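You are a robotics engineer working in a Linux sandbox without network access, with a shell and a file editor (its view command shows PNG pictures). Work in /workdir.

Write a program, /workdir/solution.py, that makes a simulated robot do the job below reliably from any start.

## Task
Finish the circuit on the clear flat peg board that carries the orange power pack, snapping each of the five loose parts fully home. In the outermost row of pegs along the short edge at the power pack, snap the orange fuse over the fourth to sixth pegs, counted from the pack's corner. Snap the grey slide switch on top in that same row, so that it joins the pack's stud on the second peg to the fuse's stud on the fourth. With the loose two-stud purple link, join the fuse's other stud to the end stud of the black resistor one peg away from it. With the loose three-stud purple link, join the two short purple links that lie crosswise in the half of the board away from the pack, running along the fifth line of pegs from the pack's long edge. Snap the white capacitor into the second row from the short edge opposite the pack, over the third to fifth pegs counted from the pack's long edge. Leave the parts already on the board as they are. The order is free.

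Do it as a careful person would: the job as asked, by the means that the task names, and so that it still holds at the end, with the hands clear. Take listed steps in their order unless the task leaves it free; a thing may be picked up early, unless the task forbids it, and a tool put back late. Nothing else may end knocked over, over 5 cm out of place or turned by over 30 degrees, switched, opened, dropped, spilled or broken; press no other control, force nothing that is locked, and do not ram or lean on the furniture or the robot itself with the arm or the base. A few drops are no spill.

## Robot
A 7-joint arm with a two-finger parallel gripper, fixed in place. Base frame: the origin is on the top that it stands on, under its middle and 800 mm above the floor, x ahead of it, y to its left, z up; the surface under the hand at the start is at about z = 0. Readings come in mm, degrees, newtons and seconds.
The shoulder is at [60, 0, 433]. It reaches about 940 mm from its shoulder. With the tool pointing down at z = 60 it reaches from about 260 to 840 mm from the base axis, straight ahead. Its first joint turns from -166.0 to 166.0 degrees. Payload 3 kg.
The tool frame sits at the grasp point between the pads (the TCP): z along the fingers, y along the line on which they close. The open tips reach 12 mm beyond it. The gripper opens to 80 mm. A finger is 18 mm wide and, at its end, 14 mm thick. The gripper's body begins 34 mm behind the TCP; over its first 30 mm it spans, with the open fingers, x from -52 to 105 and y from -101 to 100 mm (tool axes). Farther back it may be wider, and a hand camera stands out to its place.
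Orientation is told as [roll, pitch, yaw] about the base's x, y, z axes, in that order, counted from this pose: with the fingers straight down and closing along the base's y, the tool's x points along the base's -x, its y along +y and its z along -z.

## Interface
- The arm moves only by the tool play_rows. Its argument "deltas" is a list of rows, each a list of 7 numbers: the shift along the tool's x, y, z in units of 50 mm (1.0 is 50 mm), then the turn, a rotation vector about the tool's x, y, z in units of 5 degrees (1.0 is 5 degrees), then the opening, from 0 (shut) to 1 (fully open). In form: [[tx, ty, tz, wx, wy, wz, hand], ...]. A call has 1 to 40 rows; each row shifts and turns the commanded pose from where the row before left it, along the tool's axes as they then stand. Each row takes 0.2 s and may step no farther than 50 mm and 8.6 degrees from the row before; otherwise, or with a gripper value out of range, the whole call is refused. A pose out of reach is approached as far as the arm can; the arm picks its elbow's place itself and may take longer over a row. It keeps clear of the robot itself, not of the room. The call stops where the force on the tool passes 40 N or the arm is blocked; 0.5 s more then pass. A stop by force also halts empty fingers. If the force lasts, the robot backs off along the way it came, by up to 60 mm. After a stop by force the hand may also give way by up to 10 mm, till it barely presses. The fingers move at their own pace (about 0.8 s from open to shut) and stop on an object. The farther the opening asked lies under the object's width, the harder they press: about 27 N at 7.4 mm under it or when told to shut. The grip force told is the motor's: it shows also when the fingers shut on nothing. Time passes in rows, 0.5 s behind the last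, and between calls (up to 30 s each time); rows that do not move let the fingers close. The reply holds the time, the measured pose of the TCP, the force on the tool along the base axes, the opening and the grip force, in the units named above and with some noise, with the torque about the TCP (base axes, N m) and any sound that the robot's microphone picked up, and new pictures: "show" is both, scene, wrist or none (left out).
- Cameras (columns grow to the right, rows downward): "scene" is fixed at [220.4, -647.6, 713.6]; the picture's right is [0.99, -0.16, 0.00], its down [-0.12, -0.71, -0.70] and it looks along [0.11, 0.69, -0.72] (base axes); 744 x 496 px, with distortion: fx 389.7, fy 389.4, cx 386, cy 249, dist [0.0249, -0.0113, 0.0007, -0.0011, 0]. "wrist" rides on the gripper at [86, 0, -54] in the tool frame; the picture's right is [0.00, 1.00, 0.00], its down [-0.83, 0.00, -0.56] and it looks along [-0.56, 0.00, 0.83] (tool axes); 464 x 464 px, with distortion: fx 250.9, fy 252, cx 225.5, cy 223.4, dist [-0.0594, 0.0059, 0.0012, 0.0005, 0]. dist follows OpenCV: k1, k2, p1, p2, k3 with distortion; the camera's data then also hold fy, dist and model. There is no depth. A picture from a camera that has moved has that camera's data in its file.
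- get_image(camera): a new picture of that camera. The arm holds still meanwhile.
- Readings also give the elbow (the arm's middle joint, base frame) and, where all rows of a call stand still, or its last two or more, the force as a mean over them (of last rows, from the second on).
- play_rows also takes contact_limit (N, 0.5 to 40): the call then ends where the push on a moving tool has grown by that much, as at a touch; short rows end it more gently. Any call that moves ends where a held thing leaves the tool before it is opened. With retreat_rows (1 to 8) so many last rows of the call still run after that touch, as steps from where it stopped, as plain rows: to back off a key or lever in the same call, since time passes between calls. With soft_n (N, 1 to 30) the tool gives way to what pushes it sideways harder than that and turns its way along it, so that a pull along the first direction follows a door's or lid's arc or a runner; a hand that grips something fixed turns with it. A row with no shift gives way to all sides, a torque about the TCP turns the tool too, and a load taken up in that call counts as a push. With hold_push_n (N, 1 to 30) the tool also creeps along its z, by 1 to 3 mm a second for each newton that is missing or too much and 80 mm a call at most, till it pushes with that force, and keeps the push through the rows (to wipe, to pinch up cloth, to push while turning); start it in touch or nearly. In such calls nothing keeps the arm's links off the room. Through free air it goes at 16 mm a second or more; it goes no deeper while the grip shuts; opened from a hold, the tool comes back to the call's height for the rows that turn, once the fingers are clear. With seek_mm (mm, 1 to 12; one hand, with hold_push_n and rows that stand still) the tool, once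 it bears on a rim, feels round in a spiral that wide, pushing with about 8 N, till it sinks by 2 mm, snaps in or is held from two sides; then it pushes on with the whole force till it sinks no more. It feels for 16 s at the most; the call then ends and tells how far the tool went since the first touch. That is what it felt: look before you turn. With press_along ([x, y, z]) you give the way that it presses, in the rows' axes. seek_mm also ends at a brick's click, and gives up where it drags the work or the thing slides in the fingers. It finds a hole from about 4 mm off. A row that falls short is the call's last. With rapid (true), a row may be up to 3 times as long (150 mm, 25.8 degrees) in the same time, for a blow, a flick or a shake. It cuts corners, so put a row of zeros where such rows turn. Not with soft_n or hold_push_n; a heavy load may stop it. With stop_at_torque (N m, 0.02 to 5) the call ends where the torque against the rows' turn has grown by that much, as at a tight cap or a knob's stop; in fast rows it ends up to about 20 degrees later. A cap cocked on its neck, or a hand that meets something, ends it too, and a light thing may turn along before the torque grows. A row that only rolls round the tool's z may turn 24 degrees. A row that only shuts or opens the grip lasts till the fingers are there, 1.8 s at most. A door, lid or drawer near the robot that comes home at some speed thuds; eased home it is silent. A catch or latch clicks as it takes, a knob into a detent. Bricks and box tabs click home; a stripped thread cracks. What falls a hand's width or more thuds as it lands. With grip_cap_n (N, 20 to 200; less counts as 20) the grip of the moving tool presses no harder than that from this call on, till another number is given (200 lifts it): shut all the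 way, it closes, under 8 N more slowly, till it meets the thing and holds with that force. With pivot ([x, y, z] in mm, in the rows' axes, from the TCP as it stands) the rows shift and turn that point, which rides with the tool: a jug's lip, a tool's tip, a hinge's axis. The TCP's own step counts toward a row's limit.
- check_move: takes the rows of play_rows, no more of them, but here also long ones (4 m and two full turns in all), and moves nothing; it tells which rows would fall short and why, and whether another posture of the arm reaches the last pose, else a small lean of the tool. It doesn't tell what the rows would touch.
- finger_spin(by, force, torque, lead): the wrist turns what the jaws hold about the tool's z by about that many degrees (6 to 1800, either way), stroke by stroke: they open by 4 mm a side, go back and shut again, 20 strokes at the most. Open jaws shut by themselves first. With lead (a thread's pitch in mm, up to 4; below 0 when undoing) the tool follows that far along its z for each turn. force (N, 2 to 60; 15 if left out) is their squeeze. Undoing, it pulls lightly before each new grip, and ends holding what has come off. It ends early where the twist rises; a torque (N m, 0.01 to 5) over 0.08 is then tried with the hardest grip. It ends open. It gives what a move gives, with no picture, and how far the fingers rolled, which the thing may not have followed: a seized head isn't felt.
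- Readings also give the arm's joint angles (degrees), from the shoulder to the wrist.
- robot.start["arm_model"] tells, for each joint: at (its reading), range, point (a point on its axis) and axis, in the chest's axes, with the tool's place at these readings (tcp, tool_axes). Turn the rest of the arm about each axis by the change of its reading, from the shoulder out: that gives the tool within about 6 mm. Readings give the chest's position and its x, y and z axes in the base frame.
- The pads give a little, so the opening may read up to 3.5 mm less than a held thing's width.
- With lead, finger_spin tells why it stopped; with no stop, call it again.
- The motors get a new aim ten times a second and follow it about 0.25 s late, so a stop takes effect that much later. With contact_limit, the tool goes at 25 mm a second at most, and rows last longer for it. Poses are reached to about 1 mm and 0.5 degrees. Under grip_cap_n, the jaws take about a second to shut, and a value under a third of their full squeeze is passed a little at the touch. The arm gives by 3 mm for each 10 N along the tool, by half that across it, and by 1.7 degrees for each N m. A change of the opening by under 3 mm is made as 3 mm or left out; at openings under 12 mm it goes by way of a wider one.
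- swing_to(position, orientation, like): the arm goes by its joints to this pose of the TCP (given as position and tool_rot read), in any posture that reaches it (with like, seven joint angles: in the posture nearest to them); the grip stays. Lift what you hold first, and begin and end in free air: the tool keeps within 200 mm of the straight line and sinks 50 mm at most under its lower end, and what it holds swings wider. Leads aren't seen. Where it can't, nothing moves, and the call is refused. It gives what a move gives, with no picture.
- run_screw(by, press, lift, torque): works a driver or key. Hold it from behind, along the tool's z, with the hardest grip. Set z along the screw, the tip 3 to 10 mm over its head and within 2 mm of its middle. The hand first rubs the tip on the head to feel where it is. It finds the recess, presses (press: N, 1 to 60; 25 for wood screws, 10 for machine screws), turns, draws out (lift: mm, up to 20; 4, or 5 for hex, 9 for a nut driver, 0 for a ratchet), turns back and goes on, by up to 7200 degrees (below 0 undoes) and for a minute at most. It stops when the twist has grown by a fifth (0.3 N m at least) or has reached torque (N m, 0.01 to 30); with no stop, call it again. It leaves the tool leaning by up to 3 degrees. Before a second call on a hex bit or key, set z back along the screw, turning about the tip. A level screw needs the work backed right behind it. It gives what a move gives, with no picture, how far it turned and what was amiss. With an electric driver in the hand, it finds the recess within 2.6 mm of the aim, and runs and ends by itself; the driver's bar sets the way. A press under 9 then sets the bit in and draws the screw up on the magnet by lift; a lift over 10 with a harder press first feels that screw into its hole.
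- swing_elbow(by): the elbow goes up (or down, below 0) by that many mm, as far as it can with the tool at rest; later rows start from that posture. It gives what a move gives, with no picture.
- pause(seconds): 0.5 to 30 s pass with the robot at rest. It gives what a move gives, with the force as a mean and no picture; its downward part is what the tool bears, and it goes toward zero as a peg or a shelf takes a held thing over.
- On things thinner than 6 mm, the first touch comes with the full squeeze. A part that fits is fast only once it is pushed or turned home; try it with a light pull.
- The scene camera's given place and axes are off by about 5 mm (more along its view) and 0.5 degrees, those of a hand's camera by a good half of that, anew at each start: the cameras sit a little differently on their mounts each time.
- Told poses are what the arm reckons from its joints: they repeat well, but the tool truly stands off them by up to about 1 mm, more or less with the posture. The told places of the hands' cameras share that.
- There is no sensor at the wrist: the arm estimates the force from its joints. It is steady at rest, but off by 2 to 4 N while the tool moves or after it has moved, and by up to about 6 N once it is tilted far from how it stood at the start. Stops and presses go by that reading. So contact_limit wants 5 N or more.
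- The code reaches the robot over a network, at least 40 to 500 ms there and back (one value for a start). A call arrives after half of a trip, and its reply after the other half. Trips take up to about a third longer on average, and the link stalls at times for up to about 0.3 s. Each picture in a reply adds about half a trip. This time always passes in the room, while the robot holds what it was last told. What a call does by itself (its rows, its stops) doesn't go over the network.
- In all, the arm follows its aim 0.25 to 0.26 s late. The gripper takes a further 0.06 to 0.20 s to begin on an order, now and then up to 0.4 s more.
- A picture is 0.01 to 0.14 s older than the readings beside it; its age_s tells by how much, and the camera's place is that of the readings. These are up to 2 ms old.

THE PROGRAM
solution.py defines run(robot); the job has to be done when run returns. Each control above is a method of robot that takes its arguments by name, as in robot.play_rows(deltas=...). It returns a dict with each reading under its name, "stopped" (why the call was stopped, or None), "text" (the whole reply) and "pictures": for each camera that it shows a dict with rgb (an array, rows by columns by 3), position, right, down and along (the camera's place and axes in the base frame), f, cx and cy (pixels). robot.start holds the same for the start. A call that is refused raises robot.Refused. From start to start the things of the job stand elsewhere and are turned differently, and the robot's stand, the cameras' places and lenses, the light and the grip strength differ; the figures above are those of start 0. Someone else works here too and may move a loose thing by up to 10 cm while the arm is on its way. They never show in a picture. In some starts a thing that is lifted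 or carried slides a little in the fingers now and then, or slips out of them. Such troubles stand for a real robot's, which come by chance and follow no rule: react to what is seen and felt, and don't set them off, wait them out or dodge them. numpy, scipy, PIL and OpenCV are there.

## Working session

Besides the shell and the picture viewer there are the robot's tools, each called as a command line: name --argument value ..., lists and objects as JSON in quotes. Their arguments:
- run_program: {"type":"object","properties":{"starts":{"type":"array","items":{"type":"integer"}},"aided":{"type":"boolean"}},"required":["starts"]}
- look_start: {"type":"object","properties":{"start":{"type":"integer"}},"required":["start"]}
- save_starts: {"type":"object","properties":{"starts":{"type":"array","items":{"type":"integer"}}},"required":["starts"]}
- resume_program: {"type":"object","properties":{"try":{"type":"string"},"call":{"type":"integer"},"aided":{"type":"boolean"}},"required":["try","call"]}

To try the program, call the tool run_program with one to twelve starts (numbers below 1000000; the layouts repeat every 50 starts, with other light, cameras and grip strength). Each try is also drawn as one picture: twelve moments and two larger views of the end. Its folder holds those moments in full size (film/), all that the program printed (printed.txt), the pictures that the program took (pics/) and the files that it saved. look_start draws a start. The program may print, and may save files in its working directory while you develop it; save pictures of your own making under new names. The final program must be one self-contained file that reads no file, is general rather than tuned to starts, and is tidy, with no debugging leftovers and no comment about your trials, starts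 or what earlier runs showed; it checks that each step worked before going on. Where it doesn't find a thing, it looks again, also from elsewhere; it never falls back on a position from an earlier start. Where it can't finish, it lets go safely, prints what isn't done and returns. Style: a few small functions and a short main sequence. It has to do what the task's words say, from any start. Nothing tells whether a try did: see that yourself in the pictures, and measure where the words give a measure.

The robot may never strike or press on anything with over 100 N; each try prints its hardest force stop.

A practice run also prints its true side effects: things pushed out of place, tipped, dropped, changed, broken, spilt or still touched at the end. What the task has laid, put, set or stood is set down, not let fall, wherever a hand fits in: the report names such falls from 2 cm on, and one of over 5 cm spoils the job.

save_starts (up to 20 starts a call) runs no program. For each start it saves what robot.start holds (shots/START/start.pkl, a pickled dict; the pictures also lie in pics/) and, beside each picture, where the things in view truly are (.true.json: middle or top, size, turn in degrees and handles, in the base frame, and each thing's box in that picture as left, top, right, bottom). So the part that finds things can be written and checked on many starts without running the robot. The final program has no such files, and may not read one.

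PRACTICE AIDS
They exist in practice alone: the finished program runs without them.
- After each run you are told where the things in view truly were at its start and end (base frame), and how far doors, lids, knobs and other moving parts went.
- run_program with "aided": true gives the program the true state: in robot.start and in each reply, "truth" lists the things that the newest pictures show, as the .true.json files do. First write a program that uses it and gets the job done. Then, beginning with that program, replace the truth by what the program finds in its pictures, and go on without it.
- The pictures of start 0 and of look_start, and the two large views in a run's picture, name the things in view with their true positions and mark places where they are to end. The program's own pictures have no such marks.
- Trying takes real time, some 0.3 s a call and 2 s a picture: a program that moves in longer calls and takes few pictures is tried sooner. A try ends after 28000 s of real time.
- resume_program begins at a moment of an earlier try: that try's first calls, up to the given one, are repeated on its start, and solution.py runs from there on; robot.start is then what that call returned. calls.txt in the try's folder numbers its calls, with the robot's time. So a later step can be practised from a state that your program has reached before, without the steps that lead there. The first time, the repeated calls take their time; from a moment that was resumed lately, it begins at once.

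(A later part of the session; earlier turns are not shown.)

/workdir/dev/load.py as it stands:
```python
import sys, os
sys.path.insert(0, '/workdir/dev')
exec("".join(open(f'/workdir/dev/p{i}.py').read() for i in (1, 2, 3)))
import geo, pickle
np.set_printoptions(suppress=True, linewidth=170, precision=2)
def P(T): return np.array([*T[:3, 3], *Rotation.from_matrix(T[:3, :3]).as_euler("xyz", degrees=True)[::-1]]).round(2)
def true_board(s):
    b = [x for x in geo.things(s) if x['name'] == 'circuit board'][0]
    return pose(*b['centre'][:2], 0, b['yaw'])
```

```bash
cd /workdir && cat dev/p3.py
```

```text
# The job

class Bench:
    """The arm, and what it knows of the board and the loose parts."""

    def __init__(self, robot):
        self.arm = Arm(robot)
        self.start = None
        self.mount = np.eye(4)
        self.board = None
        self.dark = None
        self.bearings = []
        self.slid = np.zeros(2)
        self.fitted = list(FITTED)
        self.loose = {}
        self.touched = {}
        self.tried = []
        self.missed = []
        self.load = self.held = None
        self.wary = self.tipped = False
        self.rolls = 0

    def parts(self):
        return [(seat.name, seated(seat)) for seat in self.fitted]

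    def known_parts(self, but=None):
        """The fitted and the loose parts with their poses on the table."""
        return ([(name, self.board @ place) for name, place in self.parts()]
                + [(name, T) for name, T in self.loose.items() if name != but])

    def open_seats(self):
        return [seat for seat in WANTED if seat not in self.fitted]

    def count(self):
        """How many parts have been snapped home."""
        return len(self.fitted) - len(FITTED)

    # Looking

    def look(self):
        return View(self.arm.robot.get_image(camera="wrist")["pictures"]["wrist"], self.mount)

    def look_from(self, T, height, twist):
        self.arm.soar(perch(T, height, twist))
        return self.look()

    def look_round(self, T, height, spread=0):
        """Views from four sides, one after the other."""
        twists = (-90, 0, 90, 180) if polar(self.arm.hand)[3] < 45 else (180, 90, 0, -90)
        return (self.look_from(T @ pose(yaw=-twist) @ pose(spread), height, twist) for twist in twists)

    def track_board(self, view):
        """Updates the board's pose from a view; gives whether the view bears it out."""
        board, (agree,) = refine([view], self.parts(), self.board, (3, 3, 0, 1, 0, 0), (4, 2))
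        if agree.sum() < max(3, 0.6 * len(agree)):
            return False
        self.board = board
        return True

    def check_board(self, view):
        if not self.track_board(view):
            self.find_board([self.board])
            raise Setback("the board has moved")

    def find_board(self, places):
        for place in places:
            for view in self.look_round(place, 270):
                for _, rough in spot(view, "board", 12)[:2]:
                    board, (agree,) = refine([view], self.parts(), rough, (10, 10, 0, 5, 0, 0), (7, 3))
                    if agree.sum() >= max(12, 0.7 * len(agree)):
                        self.board = board
                        return
        raise Setback("the board isn't in sight")

    def survey(self):
        """Finds the board, calibrates the hand's camera on it, and maps what stands round it."""
        self.arm.leave_mast()
        self.start = self.arm.hand
        scene = View(self.arm.robot.get_image(camera="scene")["pictures"]["scene"], on_hand=False)
        self.find_board([T for _, T in spot(scene, "board", 12) if polar(T)[0] < 950][:3] + [self.start])
        high = list(self.look_round(self.board, 270))
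        views = high + list(self.look_round(self.board, 140, spread=45))
        self.board, agree = refine(views, self.parts(), self.board, (5, 5, 0, 2, 0, 0), (7, 3, 2), (5, 5, 5, 0.5, 0.5, 0.5))
        if any(marks.sum() < 0.5 * len(marks) - 2 for marks in agree):
            raise Setback("the views of the board disagree")
        self.mount = inv(views[0].told) @ views[0].camera
        self.dark = cKDTree(dark_places(high, self.board)[:, :2])
        names = {seat.name for seat in WANTED}
        for view in high:
            self.note_parts(view, names - set(self.loose))
        self.search(names)
        self.bearings = [polar(T)[1] for T in (self.board, *self.loose.values())]

    def is_open(self, points):
        """Which points lie on the board or on the open table, not among the things that stand round."""
        return (off_board(self.board, points) < 10) | (self.dark.query(points[..., :2])[0] > 50)

    def on_table(self, name, T):
        """Whether a part lies flat and face up on the table, clear of the board."""
        line = spine(name, T)
        return not self.tipped and line[:, 2].max() < 3 and off_board(self.board, line).min() > KINDS[name].width / 2

    def note_parts(self, view, names):
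        """Notes where named parts lie on the table. Half a long link looks like a short one, so the links compete."""
        links = {name for name in KINDS if "link" in name}
        hits = [(score + 0.08 * (name == "three-stud link"), name, T)
                for name in sorted(names | (links if links & names else set()))
                for score, T in recognise(view, name, lambda T: self.on_table(name, T) and self.is_open(T[:3, 3]))]
        for score, name, T in sorted(hits, key=lambda hit: hit[0]):
            if name in names and not any(rival > score and norm(other[:2, 3] - T[:2, 3]) < 25 for rival, _, other in hits):
                self.loose[name] = T

    def search(self, names, first=()):
        """Looks round from above all that is known, then round the board, till the named parts are found."""
        ring = [self.board @ pose(yaw=turn) @ pose(280) for turn in range(0, 360, 45)]
        ring = [T for T in sorted(ring, key=lambda T: polar(T)[0]) if self.dark.query(T[:2, 3])[0] > 130]
        visited = []
        while names - set(self.loose):
            places = [T for T in (*first, *self.loose.values(), self.start, *ring, self.board)
                      if all(norm(T[:2, 3] - other[:2, 3]) > 90 for other in visited)]
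            if not places:
                return
            visited.append(places[0])
            for view in self.look_round(places[0], 240):
                self.note_parts(view, names - set(self.loose))
                if not names - set(self.loose):
                    return

    def is_known(self, name, T):
        """Whether what looks like the named part at T is rather a like part that is known to lie there."""
        return any(KINDS[other].width == KINDS[name].width and outline(other, place, T[:3, 3]) < 0
                   and abs(T[:3, 0] @ place[:3, 1]) < 0.3 for other, place in self.known_parts(name))

    def search_closely(self, name, place):
        """Seeks a loose part near a place from four sides at once. It may lie tilted, and a link may have tipped over."""
        views = list(self.look_round(place, 240))
        for view in views:
            self.track_board(view)
        fits = [refine(views, [(name, pose())], at_height(T, 8), (10, 10, 10, 10, 20, 0), (9, 6, 4, 2))[0]
                for view in views for tone, T in spot(view, name, 14)
                if norm(T[:2, 3] - place[:2, 3]) < 170 and self.is_open(T[:3, 3]) and not self.is_known(name, T)
                and (tone > KINDS[name].least[0] or off_board(self.board, T[:3, 3]) < 60)]
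        fits = [T for T in fits if resembles(views, name, T) and not self.is_known(name, T)]
        if fits:
            self.loose[name] = max(fits, key=lambda T: likeness(views, name, T))
            self.tipped = "link" in name and is_on_edge(views, name, self.loose[name])
        elif "link" in name and name in self.touched:
            if (T := stray_link(views, name, self.touched[name], self.known_parts(), self.is_open)) is not None:
                self.loose[name], self.tipped = T, True

    def locate(self, name):
        """The rough pose of a loose part, freshly seen."""
        last = self.loose.pop(name, self.touched.get(name, self.board))
        self.tipped = False
        if not self.wary:
            self.note_parts(self.look_from(last, 150, 90), {name})
        if name not in self.loose:
            self.search_closely(name, last)
        self.search({name}, [last])
        if name not in self.loose:
            raise Setback(f"the {name} isn't in sight")
        return self.loose[name]

    def track_part(self, view, name, T, freedom, plays):
        view.mask(name, T, True)
        T, (agree,) = refine([view], [(name, pose())], T, freedom, plays)
        if agree.sum() < len(marks(name)) - (2 if KINDS[name].ink else 1):
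            raise Setback(f"the {name} isn't where it was expected")
        return T

    # Planning

    def has_room(self, hand, spare=0):
        """Whether a hand pose is in range and clear of what stands round the work."""
        return (REACH[0] + spare < norm(apply(hand, WRIST)[:2] - SHOULDER) < REACH[1] - spare
                and TWIST[0] + spare / 4 < polar(hand)[3] < TWIST[1] - spare / 4
                and self.dark.query(apply(hand, PALM)[:, :2])[0].min() > 8 + spare)

    def clash(self, points, name=None):
        """How deep points lie in the board or in the parts, but for the named loose one."""
        local = apply(inv(self.board), points)[:, :2]
        tops = [(abs(local - block[:2]) < block[2:4]).all(1) * block[4] for block in BLOCKS]
        tops += [(tops[0] > 0) * (norm((local + (14, 0)) % 28 - 14, axis=1) < 4) * (PLATE + STUD)]
        tops += [relief(other, T, points) for other, T in self.known_parts(name)]
        return max(0, (np.max(tops, 0) - points[:, 2]).max())

    def is_free(self, hand, spare=0):
        """Whether a hand pose has room, and the gripper's body is clear of the board's pack and lead too."""
        return self.has_room(hand, spare) and not self.clash(apply(hand, PALM))

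    def trouble(self, name, T, grip):
        """How much speaks against a grip on a part that lies at T; 0 if nothing does."""
        hand = T @ gripping(grip)
        distance = norm(apply(hand, WRIST)[:2] - SHOULDER)
        return (abs(distance - np.clip(distance, *REACH)) + 100 * (not TWIST[0] < polar(hand)[3] < TWIST[1])
                + 100 * (not self.has_room(hand))
                + 3 * self.clash(np.vstack([fingers(hand, opening_for(name, grip)), apply(hand, PALM)]), name))

    def side(self, seat, board, spare=0):
        """The way round in which the hand can serve a seat, or None. At 180 the camera is away from the pack."""
        for side in (180, 0):
            if all(self.has_room(board @ seated(seat) @ pose(at, yaw=side), spare) for at in {seat.grip, 0}):
                return side

    def sweep(self, shift):
        """The board's poses along a shift."""
        return [pose(*shift * part) @ self.board for part in np.linspace(0, 1, 12)]

    def in_the_way(self, shift):
        return [name for name, T in self.loose.items()
                if min(off_board(board, spine(name, T)).min() for board in self.sweep(shift)[1:]) < 25]

    def board_can_slide(self, shift):
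        rim = grid(*BOARD, 0.08).reshape(-1, 3)
        gaps = [self.dark.query(apply(board, rim)[:, :2])[0].min() for board in self.sweep(shift)]
        return min(gaps) > min(gaps[0] - 3, 14) and self.handle(shift) is not None

    def handle(self, shift):
        """The hand pose on a bare place, nearest the board's middle, by which the board can be slid; or None."""
        for place in HANDLES[is_bare(HANDLES, 15)]:
            for hand in pressings(apply(self.board, place), shift):
                if self.is_free(hand) and self.has_room(pose(*shift) @ hand) and is_bare(fingers(inv(self.board) @ hand, 0), 6).all():
                    return hand

    def plan_slide(self, groups):
        """A short shift of the board, past few loose parts, that brings one of the groups of seats into reach."""
        for seats in groups:
            shifts = (shift for shift in SHIFTS if all(self.side(seat, pose(*shift) @ self.board, 16) is not None for seat in seats))
            for shift in sorted(islice(shifts, 300), key=lambda shift: norm(shift) + 80 * len(self.in_the_way(shift))):
                if self.board_can_slide(shift):
                    return shift
        raise Setback("the board can't be brought into reach")

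    def rolling(self, name, T, spare=0):
        """The upright hand pose that takes a link at T by its ends, if the hand can lean to and fro there; or None."""
        for side in (90, -90):
            upright = pose(*T[:2, 3], yaw=heading(T) + side)
            distance, _, _, twist, _, _ = polar(upright)
            hands = [upright @ pose(x * spare, y * spare) @ pinching(lean) for lean in ROLL for x in (-1, 1) for y in (-1, 1)]
            if (abs(twist) < 25 and ROLL_REACH[0] + spare < distance < ROLL_REACH[1] - spare
                    and all(self.is_free(hand) and not self.clash(fingers(hand, 80), name) for hand in hands)):
                return upright

    def is_handy(self, T):
        """Whether the hand has room to grip the held part anywhere along it, or to roll it over, if it lies about at T."""
        if self.tipped:
            return self.rolling(self.load, T, 10) is not None
        places = [T @ pose(x, y) for x in (-30, 30) for y in (-8, 8)]
        return any(all(self.is_free(place @ gripping(Grip(0, side)), 15) for place in places) for side in (0, 180))

    def free_place(self, boards):
        """The nearest handy place where the held part has bare table all round, clear of some poses of the board too."""
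        now = self.arm.hand @ self.held
        margin = grid(KINDS[self.load].length / 2 + 35, 45, 0.1).reshape(-1, 3)
        for shift in SHIFTS:
            bearing = polar(pose(*shift) @ now)[1]
            T = pose(*now[:2, 3] + shift, yaw=bearing + 90 if self.tipped else heading(now))
            if (min(self.bearings) - 18 < bearing < max(self.bearings) + 18
                    and all(off_board(board, apply(T, margin)).min() > 0 for board in (self.board, *boards))
                    and self.is_free(T @ inv(self.held)) and self.is_handy(T) and not self.clash(apply(T, margin), self.load)):
                return T
        raise Setback(f"there is no room for the {self.load}")

    # Sliding

    def slide_board(self, shift):
        hand = self.handle(shift)
        if hand is None:
            raise Setback("the board has no place to slide it by")
        self.arm.approach(pose(z=60) @ hand, 80)
        self.check_board(self.look())
        self.arm.open(0)
        before = self.board
        try:
            self.arm.drag(hand, shift)
        finally:
            self.find_board([self.arm.hand, before])
            self.slid += self.board[:2, 3] - before[:2, 3]

    def bring_in_reach(self, seat):
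        """Slides the board, if need be, till the hand can serve a seat; gives the way round in which it can."""
        if self.side(seat, self.board) is None:
            shift = self.plan_slide([self.open_seats(), [seat]])
            for name in self.in_the_way(shift):
                self.move_aside(name, self.locate(name), self.sweep(shift))
            self.slide_board(shift)
        if self.side(seat, self.board) is None:
            raise Setback("the board didn't slide far enough")
        return self.side(seat, self.board)

    def return_board(self):
        """Slides the board back to where it stood."""
        if norm(self.slid) > 15:
            self.slide_board(-self.slid)
        if norm(self.slid) > 15:
            raise Setback("the board isn't back in its place")

    # Handling

    def pick(self, name, T, grip):
        """Grips a loose part and lifts it. The hand looks twice on the way down, or else feels its way."""
        arm, hold = self.arm, gripping(grip)
        if not self.has_room(T @ hold):
            raise Setback(f"the hand has no room at the {name}")
        self.touched[name] = T
        arm.approach(T @ hold @ pose(z=45), opening_for(name, grip))
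        if self.on_table(name, T) and not self.clash(fingers(T @ hold, arm.opening), name):
            for height, plays in ((12, (5, 2)), (6, (2,))):
                T = at_height(self.track_part(self.look(), name, T, (5, 5, 0.5, 5, 0, 0), plays), 0)
                arm.move(T @ hold @ pose(z=height), 1.0)
        else:
            arm.move(T @ hold @ pose(z=24), 1.0)
        arm.touch(pose(z=-0.6) @ T @ hold)
        short = (arm.hand - T @ hold)[2, 3]
        if short > 2.5 + 0.5 * len(self.missed):
            raise Setback(f"the fingers met something beside the {name}")
        arm.open(0)
        if not (1 if self.tipped else span(name, grip) - 4) < arm.reply["gripper_width"] < span(name, grip) + 2:
            arm.open(opening_for(name, grip))
            raise Setback(f"the {name} isn't in the fingers")
        self.load, self.held = name, inv(pose(z=short) @ gripping(grip._replace(skew=0)))
        arm.move(pose(z=CARRY - spine(name, T)[:, 2].min()) @ arm.hand)

    def release(self):
        self.loose[self.load] = self.touched[self.load] = self.arm.hand @ self.held
        self.arm.open(np.clip(self.arm.reply["gripper_width"] + 5, 17, 80))
        self.load = None
        self.arm.move(pose(z=25) @ self.arm.hand)

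    def carry(self, goal):
        """Takes the held part to above a pose, as low as the pack and its lead allow."""
        hand = at_height(goal, CARRY) @ inv(self.held)
        width = KINDS[self.load].width
        load = apply(self.held, grid(KINDS[self.load].length / 2 + 10, width / 2 + 20, 0.1).reshape(-1, 3))
        way = route(at_height(self.arm.hand, hand[2, 3]), hand, 10)
        self.arm.travel(hand, hand[2, 3] + max(self.clash(apply(T, np.vstack([load, PALM])), self.load) for T in way))

    def place(self, seat):
        """Sets the held part on its seat, guided by the marks on the part and on the board."""
        arm, name = self.arm, seat.name
        self.carry(self.board @ seated(seat))
        for height, follow_board in ((7, self.check_board), (4, self.track_board)):
            view = self.look()
            view.mask(name, arm.hand @ self.held, False)
            follow_board(view)
            self.held = inv(arm.hand) @ self.track_part(view, name, arm.hand @ self.held, (2, 1, 0.5, 1, 1, 0), (4, 2))
            goal = self.board @ seated(seat) @ inv(self.held)
            arm.move(pose(z=height) @ goal, 0.6)
        arm.touch(pose(z=-2) @ goal)
        self.release()

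    def miss(self, seat):
        """How far the points of the part at a seat lie beside their places."""
        view = self.look()
        self.track_board(view)
        home = self.board @ seated(seat)
        T = self.track_part(view, seat.name, home @ pose(z=1), (2, 2, 0.5, 2, 1, 0), (3, 2))
        return (spine(seat.name, T) - spine(seat.name, home))[:, :2]

    def snap(self, seat, side, latched):
        """Presses a seated part at its middle till so many parts are latched. The fingers stand astride a slider."""
        arm = self.arm
        for _ in range(5):
            miss = self.miss(seat)
            if norm(miss, axis=1).max() > 3.5:
                raise Setback(f"the {seat.name} lies beside its seat")
            top = self.board @ seated(seat) @ pose(z=BODY + TIP, yaw=side)
            arm.open(13 if seat.name == "switch" else 0)
            arm.move(pose(z=20) @ top)
            arm.move(pose(z=8) @ top, 0.7)
            arm.press(pose(z=-3) @ top, -0.35 * miss.mean(0) / max(norm(miss.mean(0)), 0.8))
            if arm.latched >= latched:
                return
            arm.open(KINDS[seat.name].width + 8)
        raise Setback(f"the {seat.name} didn't snap home")

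    def lay_aside(self, boards=()):
        """Sets the held part down on the bare table."""
        T = self.free_place(boards)
        self.carry(T)
        self.arm.move(pose(z=12) @ T @ inv(self.held))
        self.arm.touch(pose(z=-6) @ T @ inv(self.held))
        self.release()

    def draw_clear(self, name, T):
        """Slides a part that lies against the board away from it, with a finger on either side of its middle."""
        local = apply(inv(self.board), T[:3, 3])[:2]
        axis = np.argmax(abs(local) - BOARD)
        hands = [pose(*T[:2, 3], T[2, 3] + BODY + TIP, heading(T) + side) for side in (-90, 90)]
        hand = max(hands, key=lambda hand: self.has_room(hand) - self.clash(apply(hand, PALM)))
        self.arm.approach(pose(z=40) @ hand, 22)
        self.arm.drag(hand, 40 * np.sign(local[axis]) * self.board[:2, axis])

    def move_aside(self, name, T, boards=()):
        """Takes a part to a free place by the plainest good grip, rather one unlike those that have just missed it."""
        grip = min(grips(name), key=lambda grip: (
            self.trouble(name, T, grip) + 0.02 * (abs(grip.at) + grip.side % 180 + grip.lean) + 0.1 * abs(grip.skew + grip.across)
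            + 5 * sum(abs(grip.at - other.at) + abs(opening_for(name, grip) - opening_for(name, other)) < 8 for other in self.missed)))
        if off_board(self.board, T[:3, 3]) > 0 and self.clash(fingers(T @ gripping(grip), opening_for(name, grip)), name) > 1:
            return self.draw_clear(name, T)
        self.missed.append(grip)
        self.pick(name, T, grip)
        self.missed.clear()
        self.lay_aside(boards)

    def roll_over(self, name, upright):
        """Pinches a tipped link by its ends and rolls it onto its next face. The way it rolls changes every second time."""
        arm, (first, last) = self.arm, ROLL if self.rolls % 4 < 2 else ROLL[::-1]
        self.rolls += 1
        arm.approach(pose(z=15) @ upright @ pinching(first), 80)
        arm.touch(upright @ pinching(first))
        arm.open(0)
        if abs(arm.reply["gripper_width"] - KINDS[name].length) > 4:
            arm.open(80)
            raise Setback(f"the {name} isn't held by its ends")
        self.load, self.held = name, inv(arm.hand) @ self.loose[name]
        arm.travel(pose(z=8) @ upright @ pinching(last), 35)
        arm.touch(pose(z=-2) @ upright @ pinching(last))
        self.release()

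    def fetch(self, name, found, grip):
        """Picks a loose part up, after moving or righting it if it can't be gripped that way as it was found."""
        for _ in range(TRIES):
            for T in sorted((found, found @ pose(yaw=180)), key=lambda T: abs(polar(T @ gripping(grip))[3] - 45)):
                if self.on_table(name, T) and not self.trouble(name, T, grip):
                    return self.pick(name, T, grip)
            if self.tipped and (upright := self.rolling(name, found)) is not None:
                self.roll_over(name, upright)
            else:
                self.move_aside(name, found)
            found = self.locate(name)
        raise Setback(f"the {name} can't be brought to hand")

    def next_seat(self):
        """An untried seat whose support is in place, by preference one in reach; or None."""
        missing = [seat.name for seat in self.open_seats()]
        ready = [seat for seat in WANTED if seat not in self.tried and seat.after not in missing]
        self.tried += sorted(ready, key=lambda seat: self.side(seat, self.board) is None)[:1]
        return self.tried[-1] if ready else None

    def fit(self, seat):
        side = self.bring_in_reach(seat)
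        latched = min(self.arm.latched, self.count())
        found, home = self.locate(seat.name), self.board @ seated(seat)
        if self.tipped or apart(seat.name, found, home) > 2:
            self.fetch(seat.name, found, Grip(seat.grip, side))
            self.place(seat)
        else:
            self.arm.approach(home @ pose(z=40, yaw=side), KINDS[seat.name].width + 8)
        self.snap(seat, side, latched + 1)
        self.fitted.append(seat)
        del self.loose[seat.name]

    def free_hand(self):
        """Lays aside a part that is still held, or notes where it slipped out; then lifts the hand."""
        self.arm.play([self.arm.hand])
        if self.load and self.arm.reply["gripper_width"] > 1:
            try:
                self.lay_aside()
            except Setback:
                self.arm.touch(at_height(self.arm.hand, 0))
                self.release()
        elif self.load:
            self.loose[self.load] = self.touched[self.load] = self.arm.hand
            self.load = None
        self.arm.rise()

    def persist(self, step, *args):
        """Tries a step till it works, each time with a free hand and every other time warily; gives whether it has."""
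        for attempt in range(TRIES):
            self.wary = attempt % 2 == 1
            try:
                self.free_hand()
                step(*args)
                return True
            except Exception as setback:
                print("Setback:", setback)
        return False


def run(robot):
    bench = Bench(robot)
    if bench.persist(bench.survey):
        while seat := bench.next_seat():
            bench.persist(bench.fit, seat)
        if not bench.persist(bench.return_board):
            print("Not done: the board isn't back where it stood.")
    bench.persist(bench.arm.rise, 150)
    for seat in WANTED:
        print(f"Snapped home: the {seat.name}." if seat in bench.fitted else f"Not done: the {seat.name} isn't snapped home.")
    if bench.arm.latched < bench.count():
        print("Not done: a part that was home was heard to come loose.")
```

```bash
cd /workdir && cat dev/dbg.py && cat dev/x8.py && cat dev/build.sh && cat tmp/sw.py tmp/presses.py && ls runs | tail -20
```

```text
# ---- development log (never in the final program)
import pickle, sys, traceback
np.set_printoptions(suppress=True, linewidth=170, precision=2)
_log = []
def L(*a): _log.append(" ".join(str(x) for x in a))
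def P(T): return np.array([*T[:3, 3], *Rotation.from_matrix(T[:3, :3]).as_euler("xyz", degrees=True)[::-1]]).round(2)
def _who():
    f = sys._getframe(2); out = []
    while f and f.f_code.co_name != "run" and len(out) < 4:
        if f.f_code.co_name not in ("play", "<genexpr>", "<listcomp>", "w"): out.append(f.f_code.co_name)
        f = f.f_back
    return "/".join(out[::-1])
_KEYS = ('t','position','tool_rot','force','moment','gripper_width','grip_force','joint angles','elbow','chest position','chest axes')
class Spy:
    def __init__(s, r): s.r = r; s.start = r.start; s.Refused = r.Refused; s.n = 0; s.tip = None; s.last = r.start
    def __getattr__(s, k):
        def call(**kw):
            s.n += 1
            o = getattr(s.r, k)(**kw)
            if k == "get_image":
                pickle.dump({"pic": o["pictures"][kw["camera"]], "truth": o.get("truth"), "read": {x: s.last[x] for x in _KEYS}}, open(f"v{s.n:03d}.pkl", "wb"))
                L(f"#{s.n} {_who()} PIC", kw["camera"])
                tip = [f"{x['name'][:5]} {x['centre']} t{x['tilt']}" for x in o.get("truth") or [] if ("link" in x["name"] or "module" in x["name"]) and x.get("tilt", 0) > 45 and x["centre"][2] < 35]
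                if tip and tip != getattr(s, "tip", None): L("   DROP-TRUTH", *tip); s.tip = tip
                for x in o.get("truth") or []:
                    if x["name"] in ("circuit board", "slide switch module", "fuse module", "capacitor module", "upper medium link") and TRUTH: L("      T", x["name"], x.get("centre"), x.get("yaw"), x.get("tilt"))
            elif "position" in o:
                s.last = o
                extra = [l[:160] for l in o["text"].split("\n") if l.split(":")[0] not in _KEYS and not l.startswith(("joints allow", "truth", "stopped"))]
                L(f"#{s.n} {_who()} t{o['t']}", o["position"], o["tool_rot"], "F", o["force"], "w", o["gripper_width"], o["grip_force"], (o["stopped"] or "")[:100], *extra)
            else:
                L(f"#{s.n} {_who()}", k, o["text"][:400])
            return o
        return call
TRUTH = False
_refine = refine
def refine(views, parts, T, freedom, plays, mount_freedom=np.zeros(6)):
    out, agree = _refine(views, parts, T, freedom, plays, mount_freedom)
    if len(views) == 1 or len(parts) > 1: L("   refine", parts[0][0] if len(parts) == 1 else "board", P(out), "d", P(inv(T) @ out), [f"{a.sum()}/{len(a)}" for a in agree], P(inv(views[0].told) @ views[0].camera) if np.any(mount_freedom) else "")
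    return out, agree
_recognise = recognise
def recognise(view, name, *a):
    out = _recognise(view, name, *a)
    if out: L("   seen", name, [(round(float(s), 2), P(T)[:4].round().tolist()) for s, T in out])
    return out
_search_closely = Bench.search_closely
def search_closely(self, name, place):
    _search_closely(self, name, place)
    L("   ON BOARD", name, *([P(self.loose[name])[:5].round(1), "rel", P(inv(self.board) @ self.loose[name])[:4].round(), "TIPPED" * bool(self.tipped)] if name in self.loose else [None]))
Bench.search_closely = search_closely
_pick = Bench.pick
def pick(self, name, T, grip):
    L("   PICK", name, tuple(grip), "trouble", round(self.trouble(name, T, grip), 1))
    _pick(self, name, T, grip)
Bench.pick = pick
_roll_over = Bench.roll_over
def roll_over(self, name, T):
    L("   ROLL", name, P(T)[:4].round(1))
    _roll_over(self, name, T)
Bench.roll_over = roll_over
def _init(self, *a):
    Exception.__init__(self, *a); L("!! SETBACK", *a); print("#", _spy.n, end=" ")
Setback.__init__ = _init
_run = run
def run(robot):
    global _spy
    _spy = Spy(robot)
    try: _run(_spy)
    except Exception: L(traceback.format_exc()); print(traceback.format_exc()[-600:])
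    finally: open("log.txt", "w").write("\n".join(_log) + "\n")

# ---- development: takes over in the middle of an earlier try (aided)
TN={'two-stud link':'short link','three-stud link':'upper medium link','fuse':'fuse module','switch':'slide switch module','capacitor':'capacitor module'}
_truths = []
_look = Bench.look
def look(self):
    o = self.arm.robot.get_image(camera="wrist"); _truths.extend(x for x in o["truth"] if "centre" in x)
    return View(o["pictures"]["wrist"], self.mount)
Bench.look = look
_survey = Bench.survey
ONLY = ("two-stud link",)
def survey(self):
    search, self.search = self.search, lambda *a: None
    self.arm.open(80); _survey(self); self.search = search
    near = lambda x, s: norm(np.array(x["centre"]) - (self.board @ seated(s) @ pose(z=5))[:3, 3]) < 4
    for s in WANTED:
        if any(x["name"] == TN[s.name] and near(x, s) for x in _truths):
            self.fitted.append(s); self.tried.append(s); self.arm.latched += 1; self.loose.pop(s.name, None)
    for s in self.open_seats():
        xs = [x for x in _truths if x["name"] == TN[s.name] and x["centre"][2] < 40 and not any(near(x, f) for f in self.fitted)]
        if xs:
            self.touched[s.name] = self.loose[s.name] = pose(*xs[0]["centre"][:2], 30, xs[0]["yaw"] + 90) @ pose(4, 3)
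            if xs[0]["tilt"] == 0 and xs[0]["centre"][2] < 7: self.loose[s.name] = at_height(self.loose[s.name], 0)
        if s.name not in ONLY: self.tried.append(s)
    self.bearings += [polar(T)[1] for T in self.loose.values()]
    print("fitted", [s.name for s in self.fitted[len(FITTED):]])
Bench.survey = survey
#!/bin/bash
cd /workdir; cat dev/p1.py dev/p2.py dev/p3.py "$@" > solution.py; python3 -c "import ast;ast.parse(open('solution.py').read())"; wc -l solution.py
import glob,re,sys
import numpy as np
exec(open('/workdir/dev/load.py').read())
for f in sorted(sum((glob.glob(f'runs/{p}*/log.txt') for p in sys.argv[2:]),[])):
    name='?'; seq=[]; B=None
    for l in open(f):
        m=re.match(r'   refine (.*?) \[(.*?)\]',l)
        if m:
            T=pose(*map(float,m[2].split()))
            if m[1]=='board': B=T
            else: name=m[1]; S=T
        if name.startswith(sys.argv[1]) and 'place/touch' in l: print(f.split('/')[1][4:],'placed z',re.search(r'\[(.*?)\]',l)[1].split(',')[2], 'rel',P(inv(B@seated([w for w in WANTED if w.name==name][0]))@S)[[0,1,3]])
        if name.startswith(sys.argv[1]) and re.search(r'snap/press(/touch)? t',l):
            p=np.array(eval(re.search(r'(\[.*?\])',l)[1])); F=np.array(eval(re.search(r'F (\[.*?\])',l)[1]))
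            seq.append((p,F,'snap' in l.split('w ')[-1]))
        elif seq:
            H=B@seated([w for w in WANTED if w.name==name][0]) if 'refine' not in l else H
            zs=[f"{p[2]:.1f}/{F[2]:.0f}{'!' if s else ''}" for p,F,s in seq[:-1]]
            print('    miss',P(inv(H0)@S0)[[0,1,2,3]].round(1),*(zs if len(zs)<7 else zs[:-1:2]+zs[-1:])); seq=[]
        if not seq and B is not None and name.startswith(sys.argv[1]): H0=B@seated([w for w in WANTED if w.name==name][0]); S0=S
import glob,re,sys
for f in sorted(sum((glob.glob(f'runs/{p}*/log.txt') for p in sys.argv[1:]),[])):
    n=0; out=[]; name='?'
    for l in open(f):
        m=re.match(r'   refine (\S+)',l)
        if m and m[1]!='board': name=m[1][:3]
        if 'snap/press/touch' in l: n+=1
        if 'heard: snap' in l:
            F=re.search(r'F \[(.*?)\]',l)[1].split(',')[2]; out.append(f"{name}:{n}@{float(F):.0f}" if n else f"{name}:early"); n=0
    print(f.split('/')[1],*out, f'left {n}' if n else '')
049_start110
050_start103
051_start103
052_start62
053_start9
054_start113
055_start150
055_start151
055_start152
055_start153
055_start154
055_start155
055_start156
055_start157
055_start158
055_start159
056_start159
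057_start157
058_start159
059_start152
```

```bash
cd /workdir && python3 tmp/presses.py 055 | cut -c1-220 | head -120
```

```text
055_start150 fus:1@6 swi:1@17 cap:1@16 two:1@16 thr:1@16 
055_start151 cap:1@13 thr:1@12 fus:1@15 swi:1@15 swi:3@14 two:1@14 
055_start152 fus:1@18 swi:1@22 two:1@16 thr:1@14 cap:1@17 
055_start153 fus:1@16 swi:1@14 two:1@14 thr:1@12 
055_start154 fus:1@17 swi:1@15 cap:1@16 two:1@16 thr:1@15 
055_start155 cap:1@17 thr:1@18 fus:1@20 swi:3@18 swi:1@17 swi:1@16 two:1@14 
055_start156 cap:1@19 thr:1@15 fus:1@16 swi:4@21 two:1@16 
055_start157 fus:1@14 swi:2@18 swi:1@16 two:1@12 cap:1@10 thr:1@12 
055_start158 cap:1@15 thr:1@13 fus:1@14 swi:1@16 two:1@16 
055_start159 fus:1@19 swi:2@15 cap:1@16 two:1@19 two:1@14 thr:1@14 left 39
```

```bash
cd /workdir && python3 tmp/sw.py swi 055 | cut -c1-220; echo; grep -n "snap/\|heard" runs/055_start155/log.txt | sed -n 1,400p | grep -n "" | cut -c1-200 | sed -n 60,190p
```

```text
start150 placed z  27.4 rel [ 0.18 -0.26  0.82]
    miss [-0.2 -0.   1.1 -0.3] 32.8/0 32.6/6 32.5/9 32.5/11 32.3/16 31.6/17!
start151 placed z  27.5 rel [ 0.03  0.25 -0.31]
    miss [-0.   0.3  1.   0.3] 32.9/-1 32.8/3 32.6/9 32.4/14 31.7/15!
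    miss [1.2 0.  0.9 0.2] 31.5/0 31.4/6 31.4/11 31.1/17 31.4/21 31.2/26
    miss [ 1.8  0.3  0.8 -0.2] 31.6/0 31.5/5 31.4/11 31.4/15 31.4/20 31.3/26 31.3/27
    miss [ 1.7  0.3  0.8 -0.5] 31.5/-0 31.4/5 31.4/10 31.4/14!
start152 placed z  27.7 rel [ 0.08  0.1  -0.34]
    miss [-0.3  0.   1.1 -0.1] 33.6/3 33.5/10 33.3/17 32.2/22!
start153 placed z  27.7 rel [-0.65  0.5  -0.49]
    miss [-0.3  0.2  1.1 -0.3] 32.3/0 32.2/5 32.2/11 31.2/14!
start154 placed z  27.6 rel [ 0.16 -0.14 -0.08]
    miss [-0.1  0.1  1.1 -0.2] 32.7/2 32.6/6 32.4/11 31.6/15!
start155 placed z  27.5 rel [ 0.34 -0.05  0.37]
    miss [-0.  -0.6  1.1  1.1] 33.3/0 33.2/5 32.9/10 32.8/14 31.5/15 31.4/20 31.4/25 31.4/28
    miss [-1.9 -0.2  0.9  0.7] 31.5/3 31.4/8 31.4/14 31.3/18 31.2/23 31.5/28
    miss [-2.1  0.3  0.8  1. ] 31.5/2 31.4/7 31.4/12 31.2/18!
    miss [-2.4  0.2  0.8  0.8] 31.5/1 31.4/7 31.3/11 32.0/17!
    miss [-2.2  0.   0.8  1. ] 31.4/1 31.3/5 31.3/11 31.3/16!
start156 placed z  27.0 rel [-0.99 -0.07 -0.05]
    miss [-0.1 -0.3  1.1 -0.1] 32.7/3 32.6/8 32.4/12 30.9/16 30.9/19 30.8/23 30.8/28
    miss [ 1.3  0.   0.9 -0.3] 31.2/5 31.1/10 31.1/16 31.1/20 31.0/25 30.8/30
    miss [ 1.5  0.4  0.8 -0.5] 31.2/2 31.1/8 30.9/13 31.0/18 30.9/23 30.8/29 30.8/31
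    miss [ 1.3  0.2  0.9 -0.6] 30.8/6 30.8/9 31.1/12 31.0/14 31.0/16 31.0/21!
start157 placed z  27.8 rel [0.18 0.47 0.04]
    miss [-0.4 -0.3  1.  -0.1] 32.9/1 32.7/9 32.5/17 31.3/20 31.3/26 31.2/31
    miss [1.6 0.5 0.8 0.9] 31.5/0 31.5/3 31.4/8 31.4/12 31.4/18!
    miss [1.4 0.8 0.8 0.6] 31.4/-0 31.4/2 31.5/8 31.5/10 31.6/16!
start158 placed z  27.4 rel [ 0.66 -0.04  0.2 ]
    miss [0.  0.3 1.1 0.3] 33.1/1 32.9/7 32.8/12 32.6/17 31.7/16!
start159 placed z  26.6 rel [ 0.07  0.46 -0.14]
    miss [ 0.  -0.2  1.  -0.2] 33.0/2 32.8/9 32.2/16 30.9/20 30.9/28 30.9/32
    miss [1.3 0.3 0.8 0.5] 31.1/0 31.1/3 31.0/7 31.0/10 31.0/15!

60:254:#202 persist/fit/snap/press t325.6 [550.0, 517.3, 46.8] [0.1, 0.2, 115.2] F [0.4, 1.3, -3.0] w 13.3 0.0 
61:255:#203 persist/fit/snap/open t327.5 [550.1, 517.4, 46.9] [0.0, 0.2, 115.2] F [0.3, 1.6, -3.0] w 30.3 0.0  mean force: [0.29, 1.57, -3.09]
62:256:#204 fit/snap/miss/look PIC wrist
63:259:#205 persist/fit/snap/open t330.1 [550.1, 517.4, 46.9] [0.0, 0.2, 115.2] F [0.3, 1.6, -3.0] w 13.3 0.1  mean force: [0.31, 1.6, -3.1]
64:260:#206 persist/fit/snap/move t331.2 [549.9, 517.5, 52.1] [0.0, 0.2, 115.7] F [1.3, 2.7, -2.5] w 13.3 0.1 
65:261:#207 persist/fit/snap/move t332.3 [549.0, 518.3, 39.6] [-0.1, -0.5, 115.7] F [0.4, 2.2, -0.6] w 13.3 0.1 
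66:262:#208 fit/snap/press/touch t335.2 [549.9, 517.5, 31.5] [0.1, 0.1, 115.7] F [-1.4, 1.8, 2.7] w 13.3 0.1 stopped in row 11: the force on the tool changed by as much as was asked; the commanded pos
67:263:#209 persist/fit/snap/press t336.4 [550.1, 517.7, 31.5] [0.0, 0.1, 115.7] F [-1.5, 1.6, 4.7] w 13.3 0.0 
68:264:#210 persist/fit/snap/press t337.5 [550.0, 517.7, 31.4] [-0.1, 0.1, 115.7] F [0.0, 1.5, 7.5] w 13.3 0.1 
69:265:#211 persist/fit/snap/press t338.6 [550.0, 517.8, 31.4] [-0.1, 0.1, 115.7] F [-0.8, 0.4, 9.6] w 13.3 0.0 
70:266:#212 persist/fit/snap/press t339.7 [550.0, 517.8, 31.4] [-0.1, 0.1, 115.7] F [-1.1, -2.0, 13.7] w 13.3 0.0 
71:267:#213 persist/fit/snap/press t340.8 [550.0, 518.0, 31.3] [-0.2, 0.1, 115.7] F [-0.3, -2.9, 15.3] w 13.3 0.1 
72:268:#214 persist/fit/snap/press t342.0 [550.0, 518.1, 31.3] [-0.3, 0.1, 115.7] F [-0.2, -2.9, 18.3] w 13.3 0.0 
73:269:#215 persist/fit/snap/press t343.1 [549.9, 518.3, 31.3] [-0.3, 0.1, 115.7] F [0.6, -4.4, 20.4] w 13.3 0.4 
74:270:#216 persist/fit/snap/press t344.3 [549.8, 518.4, 31.2] [-0.5, 0.1, 115.7] F [0.8, -3.8, 23.2] w 13.3 0.3 
75:271:#217 persist/fit/snap/press t345.4 [549.8, 518.5, 31.2] [-0.5, 0.1, 115.7] F [1.4, -5.2, 25.1] w 13.3 0.1 
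76:272:#218 persist/fit/snap/press t346.5 [549.8, 518.8, 31.5] [-0.7, 0.1, 115.7] F [3.1, -5.1, 27.7] w 13.3 0.0 
77:273:#219 persist/fit/snap/press t348.5 [549.7, 517.2, 46.0] [0.1, 0.2, 115.7] F [0.4, 1.4, -1.1] w 13.3 0.1 
78:274:#220 persist/fit/snap/open t350.5 [550.2, 517.3, 46.4] [0.0, 0.2, 115.7] F [0.4, 1.5, -0.5] w 30.3 0.1  mean force: [0.49, 1.48, -0.5]
79:275:#221 fit/snap/miss/look PIC wrist
80:278:#222 persist/fit/snap/open t353.2 [550.1, 517.3, 46.4] [0.0, 0.2, 115.7] F [0.6, 1.5, -0.5] w 13.3 0.0  mean force: [0.51, 1.51, -0.5]
81:279:#223 persist/fit/snap/move t354.3 [550.1, 519.1, 51.0] [0.0, 0.2, 115.7] F [1.4, 1.3, 0.3] w 13.3 0.0 
82:280:#224 persist/fit/snap/move t355.4 [549.3, 518.3, 39.8] [-0.1, -0.6, 115.7] F [1.0, 1.1, 0.6] w 13.3 0.0 
83:281:#225 persist/fit/snap/move t356.6 [549.1, 519.0, 39.4] [0.0, 0.2, 115.7] F [0.4, 0.8, 0.2] w 13.3 0.0 
84:282:#226 fit/snap/press/touch t359.8 [549.4, 519.2, 31.5] [0.1, 0.1, 115.7] F [0.6, 0.2, 1.5] w 13.3 0.0 stopped in row 12: the force on the tool changed by as much as was asked; the commanded pose
85:283:#227 persist/fit/snap/press t360.9 [549.5, 519.4, 31.5] [0.0, 0.1, 115.7] F [0.5, 0.2, 3.2] w 13.3 0.0 
86:284:#228 persist/fit/snap/press t362.1 [549.7, 519.6, 31.4] [0.0, 0.1, 115.7] F [-0.9, -1.0, 7.4] w 13.3 0.1 
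87:285:#229 persist/fit/snap/press t363.2 [549.7, 519.6, 31.4] [0.0, 0.1, 115.7] F [-0.6, -0.2, 8.6] w 13.3 0.0 
88:286:#230 persist/fit/snap/press t364.4 [549.8, 519.7, 31.4] [-0.1, 0.1, 115.7] F [-0.8, -2.7, 12.5] w 13.3 0.0 
89:287:#231 persist/fit/snap/press t365.6 [549.8, 520.0, 31.2] [0.0, 0.1, 115.7] F [-1.5, -3.7, 14.7] w 13.3 0.2 
90:288:#232 persist/fit/snap/press t366.7 [550.0, 520.4, 31.2] [-0.1, 0.1, 115.7] F [-1.1, -5.4, 18.4] w 13.3 0.1  heard: snap
91:289:#233 persist/fit/snap/press t368.2 [549.1, 519.2, 45.9] [0.1, 0.2, 115.7] F [0.6, -0.2, -0.3] w 13.3 0.0  heard: pop
92:290:#234 persist/fit/snap/open t370.2 [549.3, 519.3, 46.0] [0.1, 0.2, 115.7] F [0.4, -0.3, 0.0] w 30.3 0.0  mean force: [0.44, -0.32, -0.03]
93:291:#235 fit/snap/miss/look PIC wrist
94:294:#236 persist/fit/snap/open t372.9 [549.3, 519.3, 46.0] [0.1, 0.2, 115.7] F [0.5, -0.4, -0.1] w 13.3 0.1  mean force: [0.46, -0.32, -0.05]
95:295:#237 persist/fit/snap/move t374.0 [549.6, 519.6, 51.6] [0.1, 0.2, 115.7] F [0.9, 0.2, 0.2] w 13.3 0.0 
96:296:#238 persist/fit/snap/move t375.1 [549.2, 519.5, 39.2] [-0.1, -0.5, 115.7] F [1.4, -0.2, 1.1] w 13.3 0.0 
97:297:#239 fit/snap/press/touch t378.4 [549.4, 520.1, 31.5] [0.1, 0.2, 115.7] F [1.3, 1.1, 1.4] w 13.3 0.0 stopped in row 11: the force on the tool changed by as much as was asked; the commanded pose
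98:298:#240 persist/fit/snap/press t379.6 [549.4, 520.2, 31.5] [0.1, 0.1, 115.7] F [0.7, 0.4, 3.2] w 13.3 0.0 
99:299:#241 persist/fit/snap/press t380.7 [549.5, 520.6, 31.4] [0.0, 0.1, 115.7] F [0.6, -1.5, 7.0] w 13.3 0.1 
100:300:#242 persist/fit/snap/press t381.9 [549.5, 520.6, 31.4] [-0.1, 0.1, 115.7] F [1.4, -0.8, 8.2] w 13.3 0.0 
101:301:#243 persist/fit/snap/press t383.1 [550.1, 521.8, 31.3] [-0.1, 0.1, 115.7] F [-0.3, -0.5, 11.4] w 13.3 0.1 
102:302:#244 persist/fit/snap/press t384.2 [550.1, 521.9, 31.3] [-0.2, 0.1, 115.7] F [1.0, -1.2, 12.8] w 13.3 0.4 
103:303:#245 persist/fit/snap/press t385.3 [550.7, 523.0, 32.0] [-0.2, 0.1, 115.7] F [-1.2, -2.8, 17.3] w 13.3 0.3  heard: snap
104:304:#246 persist/fit/snap/press t386.9 [548.9, 519.7, 46.1] [0.1, 0.2, 115.7] F [1.6, 1.4, -2.1] w 13.3 0.1  heard: pop
105:305:#247 persist/fit/snap/open t389.0 [549.1, 519.8, 46.2] [0.1, 0.2, 115.7] F [1.5, 1.5, -1.9] w 30.3 0.0  mean force: [1.49, 1.45, -1.88]
106:306:#248 fit/snap/miss/look PIC wrist
107:309:#249 persist/fit/snap/open t391.5 [549.1, 519.8, 46.2] [0.1, 0.2, 115.7] F [1.5, 1.4, -1.9] w 13.3 0.0  mean force: [1.5, 1.44, -1.88]
108:310:#250 persist/fit/snap/move t392.6 [549.7, 520.5, 51.6] [0.1, 0.2, 115.7] F [2.8, 1.0, -0.9] w 13.3 0.1 
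109:311:#251 persist/fit/snap/move t393.8 [549.4, 520.8, 39.0] [-0.3, -0.1, 115.7] F [0.7, 2.1, -1.5] w 13.3 0.0 
110:312:#252 fit/snap/press/touch t396.6 [549.4, 521.3, 31.4] [0.1, -0.1, 115.7] F [-0.6, 0.4, 0.7] w 13.3 0.3 stopped in row 10: the force on the tool changed by as much as was asked; the commanded p
111:313:#253 persist/fit/snap/press t397.7 [549.5, 521.3, 31.4] [0.0, -0.2, 115.7] F [0.0, 1.3, 3.5] w 13.3 0.1 
112:314:#254 persist/fit/snap/press t398.8 [549.5, 521.4, 31.3] [0.0, -0.1, 115.7] F [-0.8, 0.6, 5.4] w 13.3 0.0 
113:315:#255 persist/fit/snap/press t399.9 [549.5, 521.4, 31.3] [-0.1, -0.1, 115.7] F [-0.3, -1.0, 7.2] w 13.3 0.5 
114:316:#256 persist/fit/snap/press t401.1 [549.6, 521.4, 31.3] [0.0, -0.1, 115.7] F [-1.9, -2.7, 11.3] w 13.3 0.0 
115:317:#257 persist/fit/snap/press t402.2 [549.5, 521.5, 31.3] [-0.2, -0.1, 115.7] F [0.6, -1.7, 12.1] w 13.3 0.3 
116:318:#258 persist/fit/snap/press t403.4 [549.6, 521.6, 31.3] [-0.2, -0.1, 115.7] F [-0.8, -3.3, 16.1] w 13.3 0.4  heard: snap
117:319:#259 persist/fit/snap/press t404.9 [549.2, 521.2, 46.4] [0.1, -0.2, 115.7] F [-1.1, 1.2, -0.5] w 13.3 0.0 
118:351:#283 fit/snap/miss/look PIC wrist
119:354:#284 persist/fit/snap/open t440.5 [505.9, 591.8, 53.0] [-0.1, 0.2, 25.6] F [-0.3, 2.3, 1.9] w 0.0 31.8  mean force: [-0.18, 2.25, 1.78]
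120:355:#285 persist/fit/snap/move t441.8 [501.8, 591.1, 50.9] [-0.1, 0.2, 25.6] F [0.1, 2.6, 0.6] w 0.0 32.0 
121:356:#286 persist/fit/snap/move t443.0 [501.7, 590.5, 39.5] [0.2, -0.2, 25.1] F [-0.8, 0.7, 0.7] w 0.0 31.9 
122:357:#287 fit/snap/press/touch t446.1 [501.7, 591.2, 33.1] [0.0, 0.0, 25.4] F [0.0, 1.0, 0.6] w 0.0 31.7 stopped in row 12: the force on the tool changed by as much as was asked; the commanded pose
123:358:#288 persist/fit/snap/press t447.2 [501.8, 591.2, 33.0] [0.0, 0.0, 25.4] F [-0.1, 1.1, 2.9] w 0.0 31.6 
124:359:#289 persist/fit/snap/press t448.3 [501.8, 591.2, 32.9] [0.1, -0.1, 25.4] F [0.3, 1.6, 4.4] w 0.0 31.7 
125:360:#290 persist/fit/snap/press t449.5 [502.3, 592.0, 32.9] [0.1, -0.1, 25.4] F [-1.2, -1.1, 8.1] w 0.0 31.8 
126:361:#291 persist/fit/snap/press t450.6 [502.2, 591.9, 32.9] [0.1, -0.2, 25.5] F [-0.4, 0.1, 9.3] w 0.0 31.3 
127:362:#292 persist/fit/snap/press t451.8 [502.2, 592.0, 32.8] [0.1, -0.2, 25.5] F [-1.0, -0.6, 11.1] w 0.0 32.1 
128:363:#293 persist/fit/snap/press t452.9 [502.1, 591.8, 31.8] [0.1, -0.1, 25.5] F [-2.3, -2.6, 13.6] w 0.0 31.3  heard: snap
129:364:#294 persist/fit/snap/press t454.6 [501.3, 590.4, 47.9] [0.0, 0.0, 25.4] F [1.6, 0.5, -1.3] w 0.0 31.4 
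```

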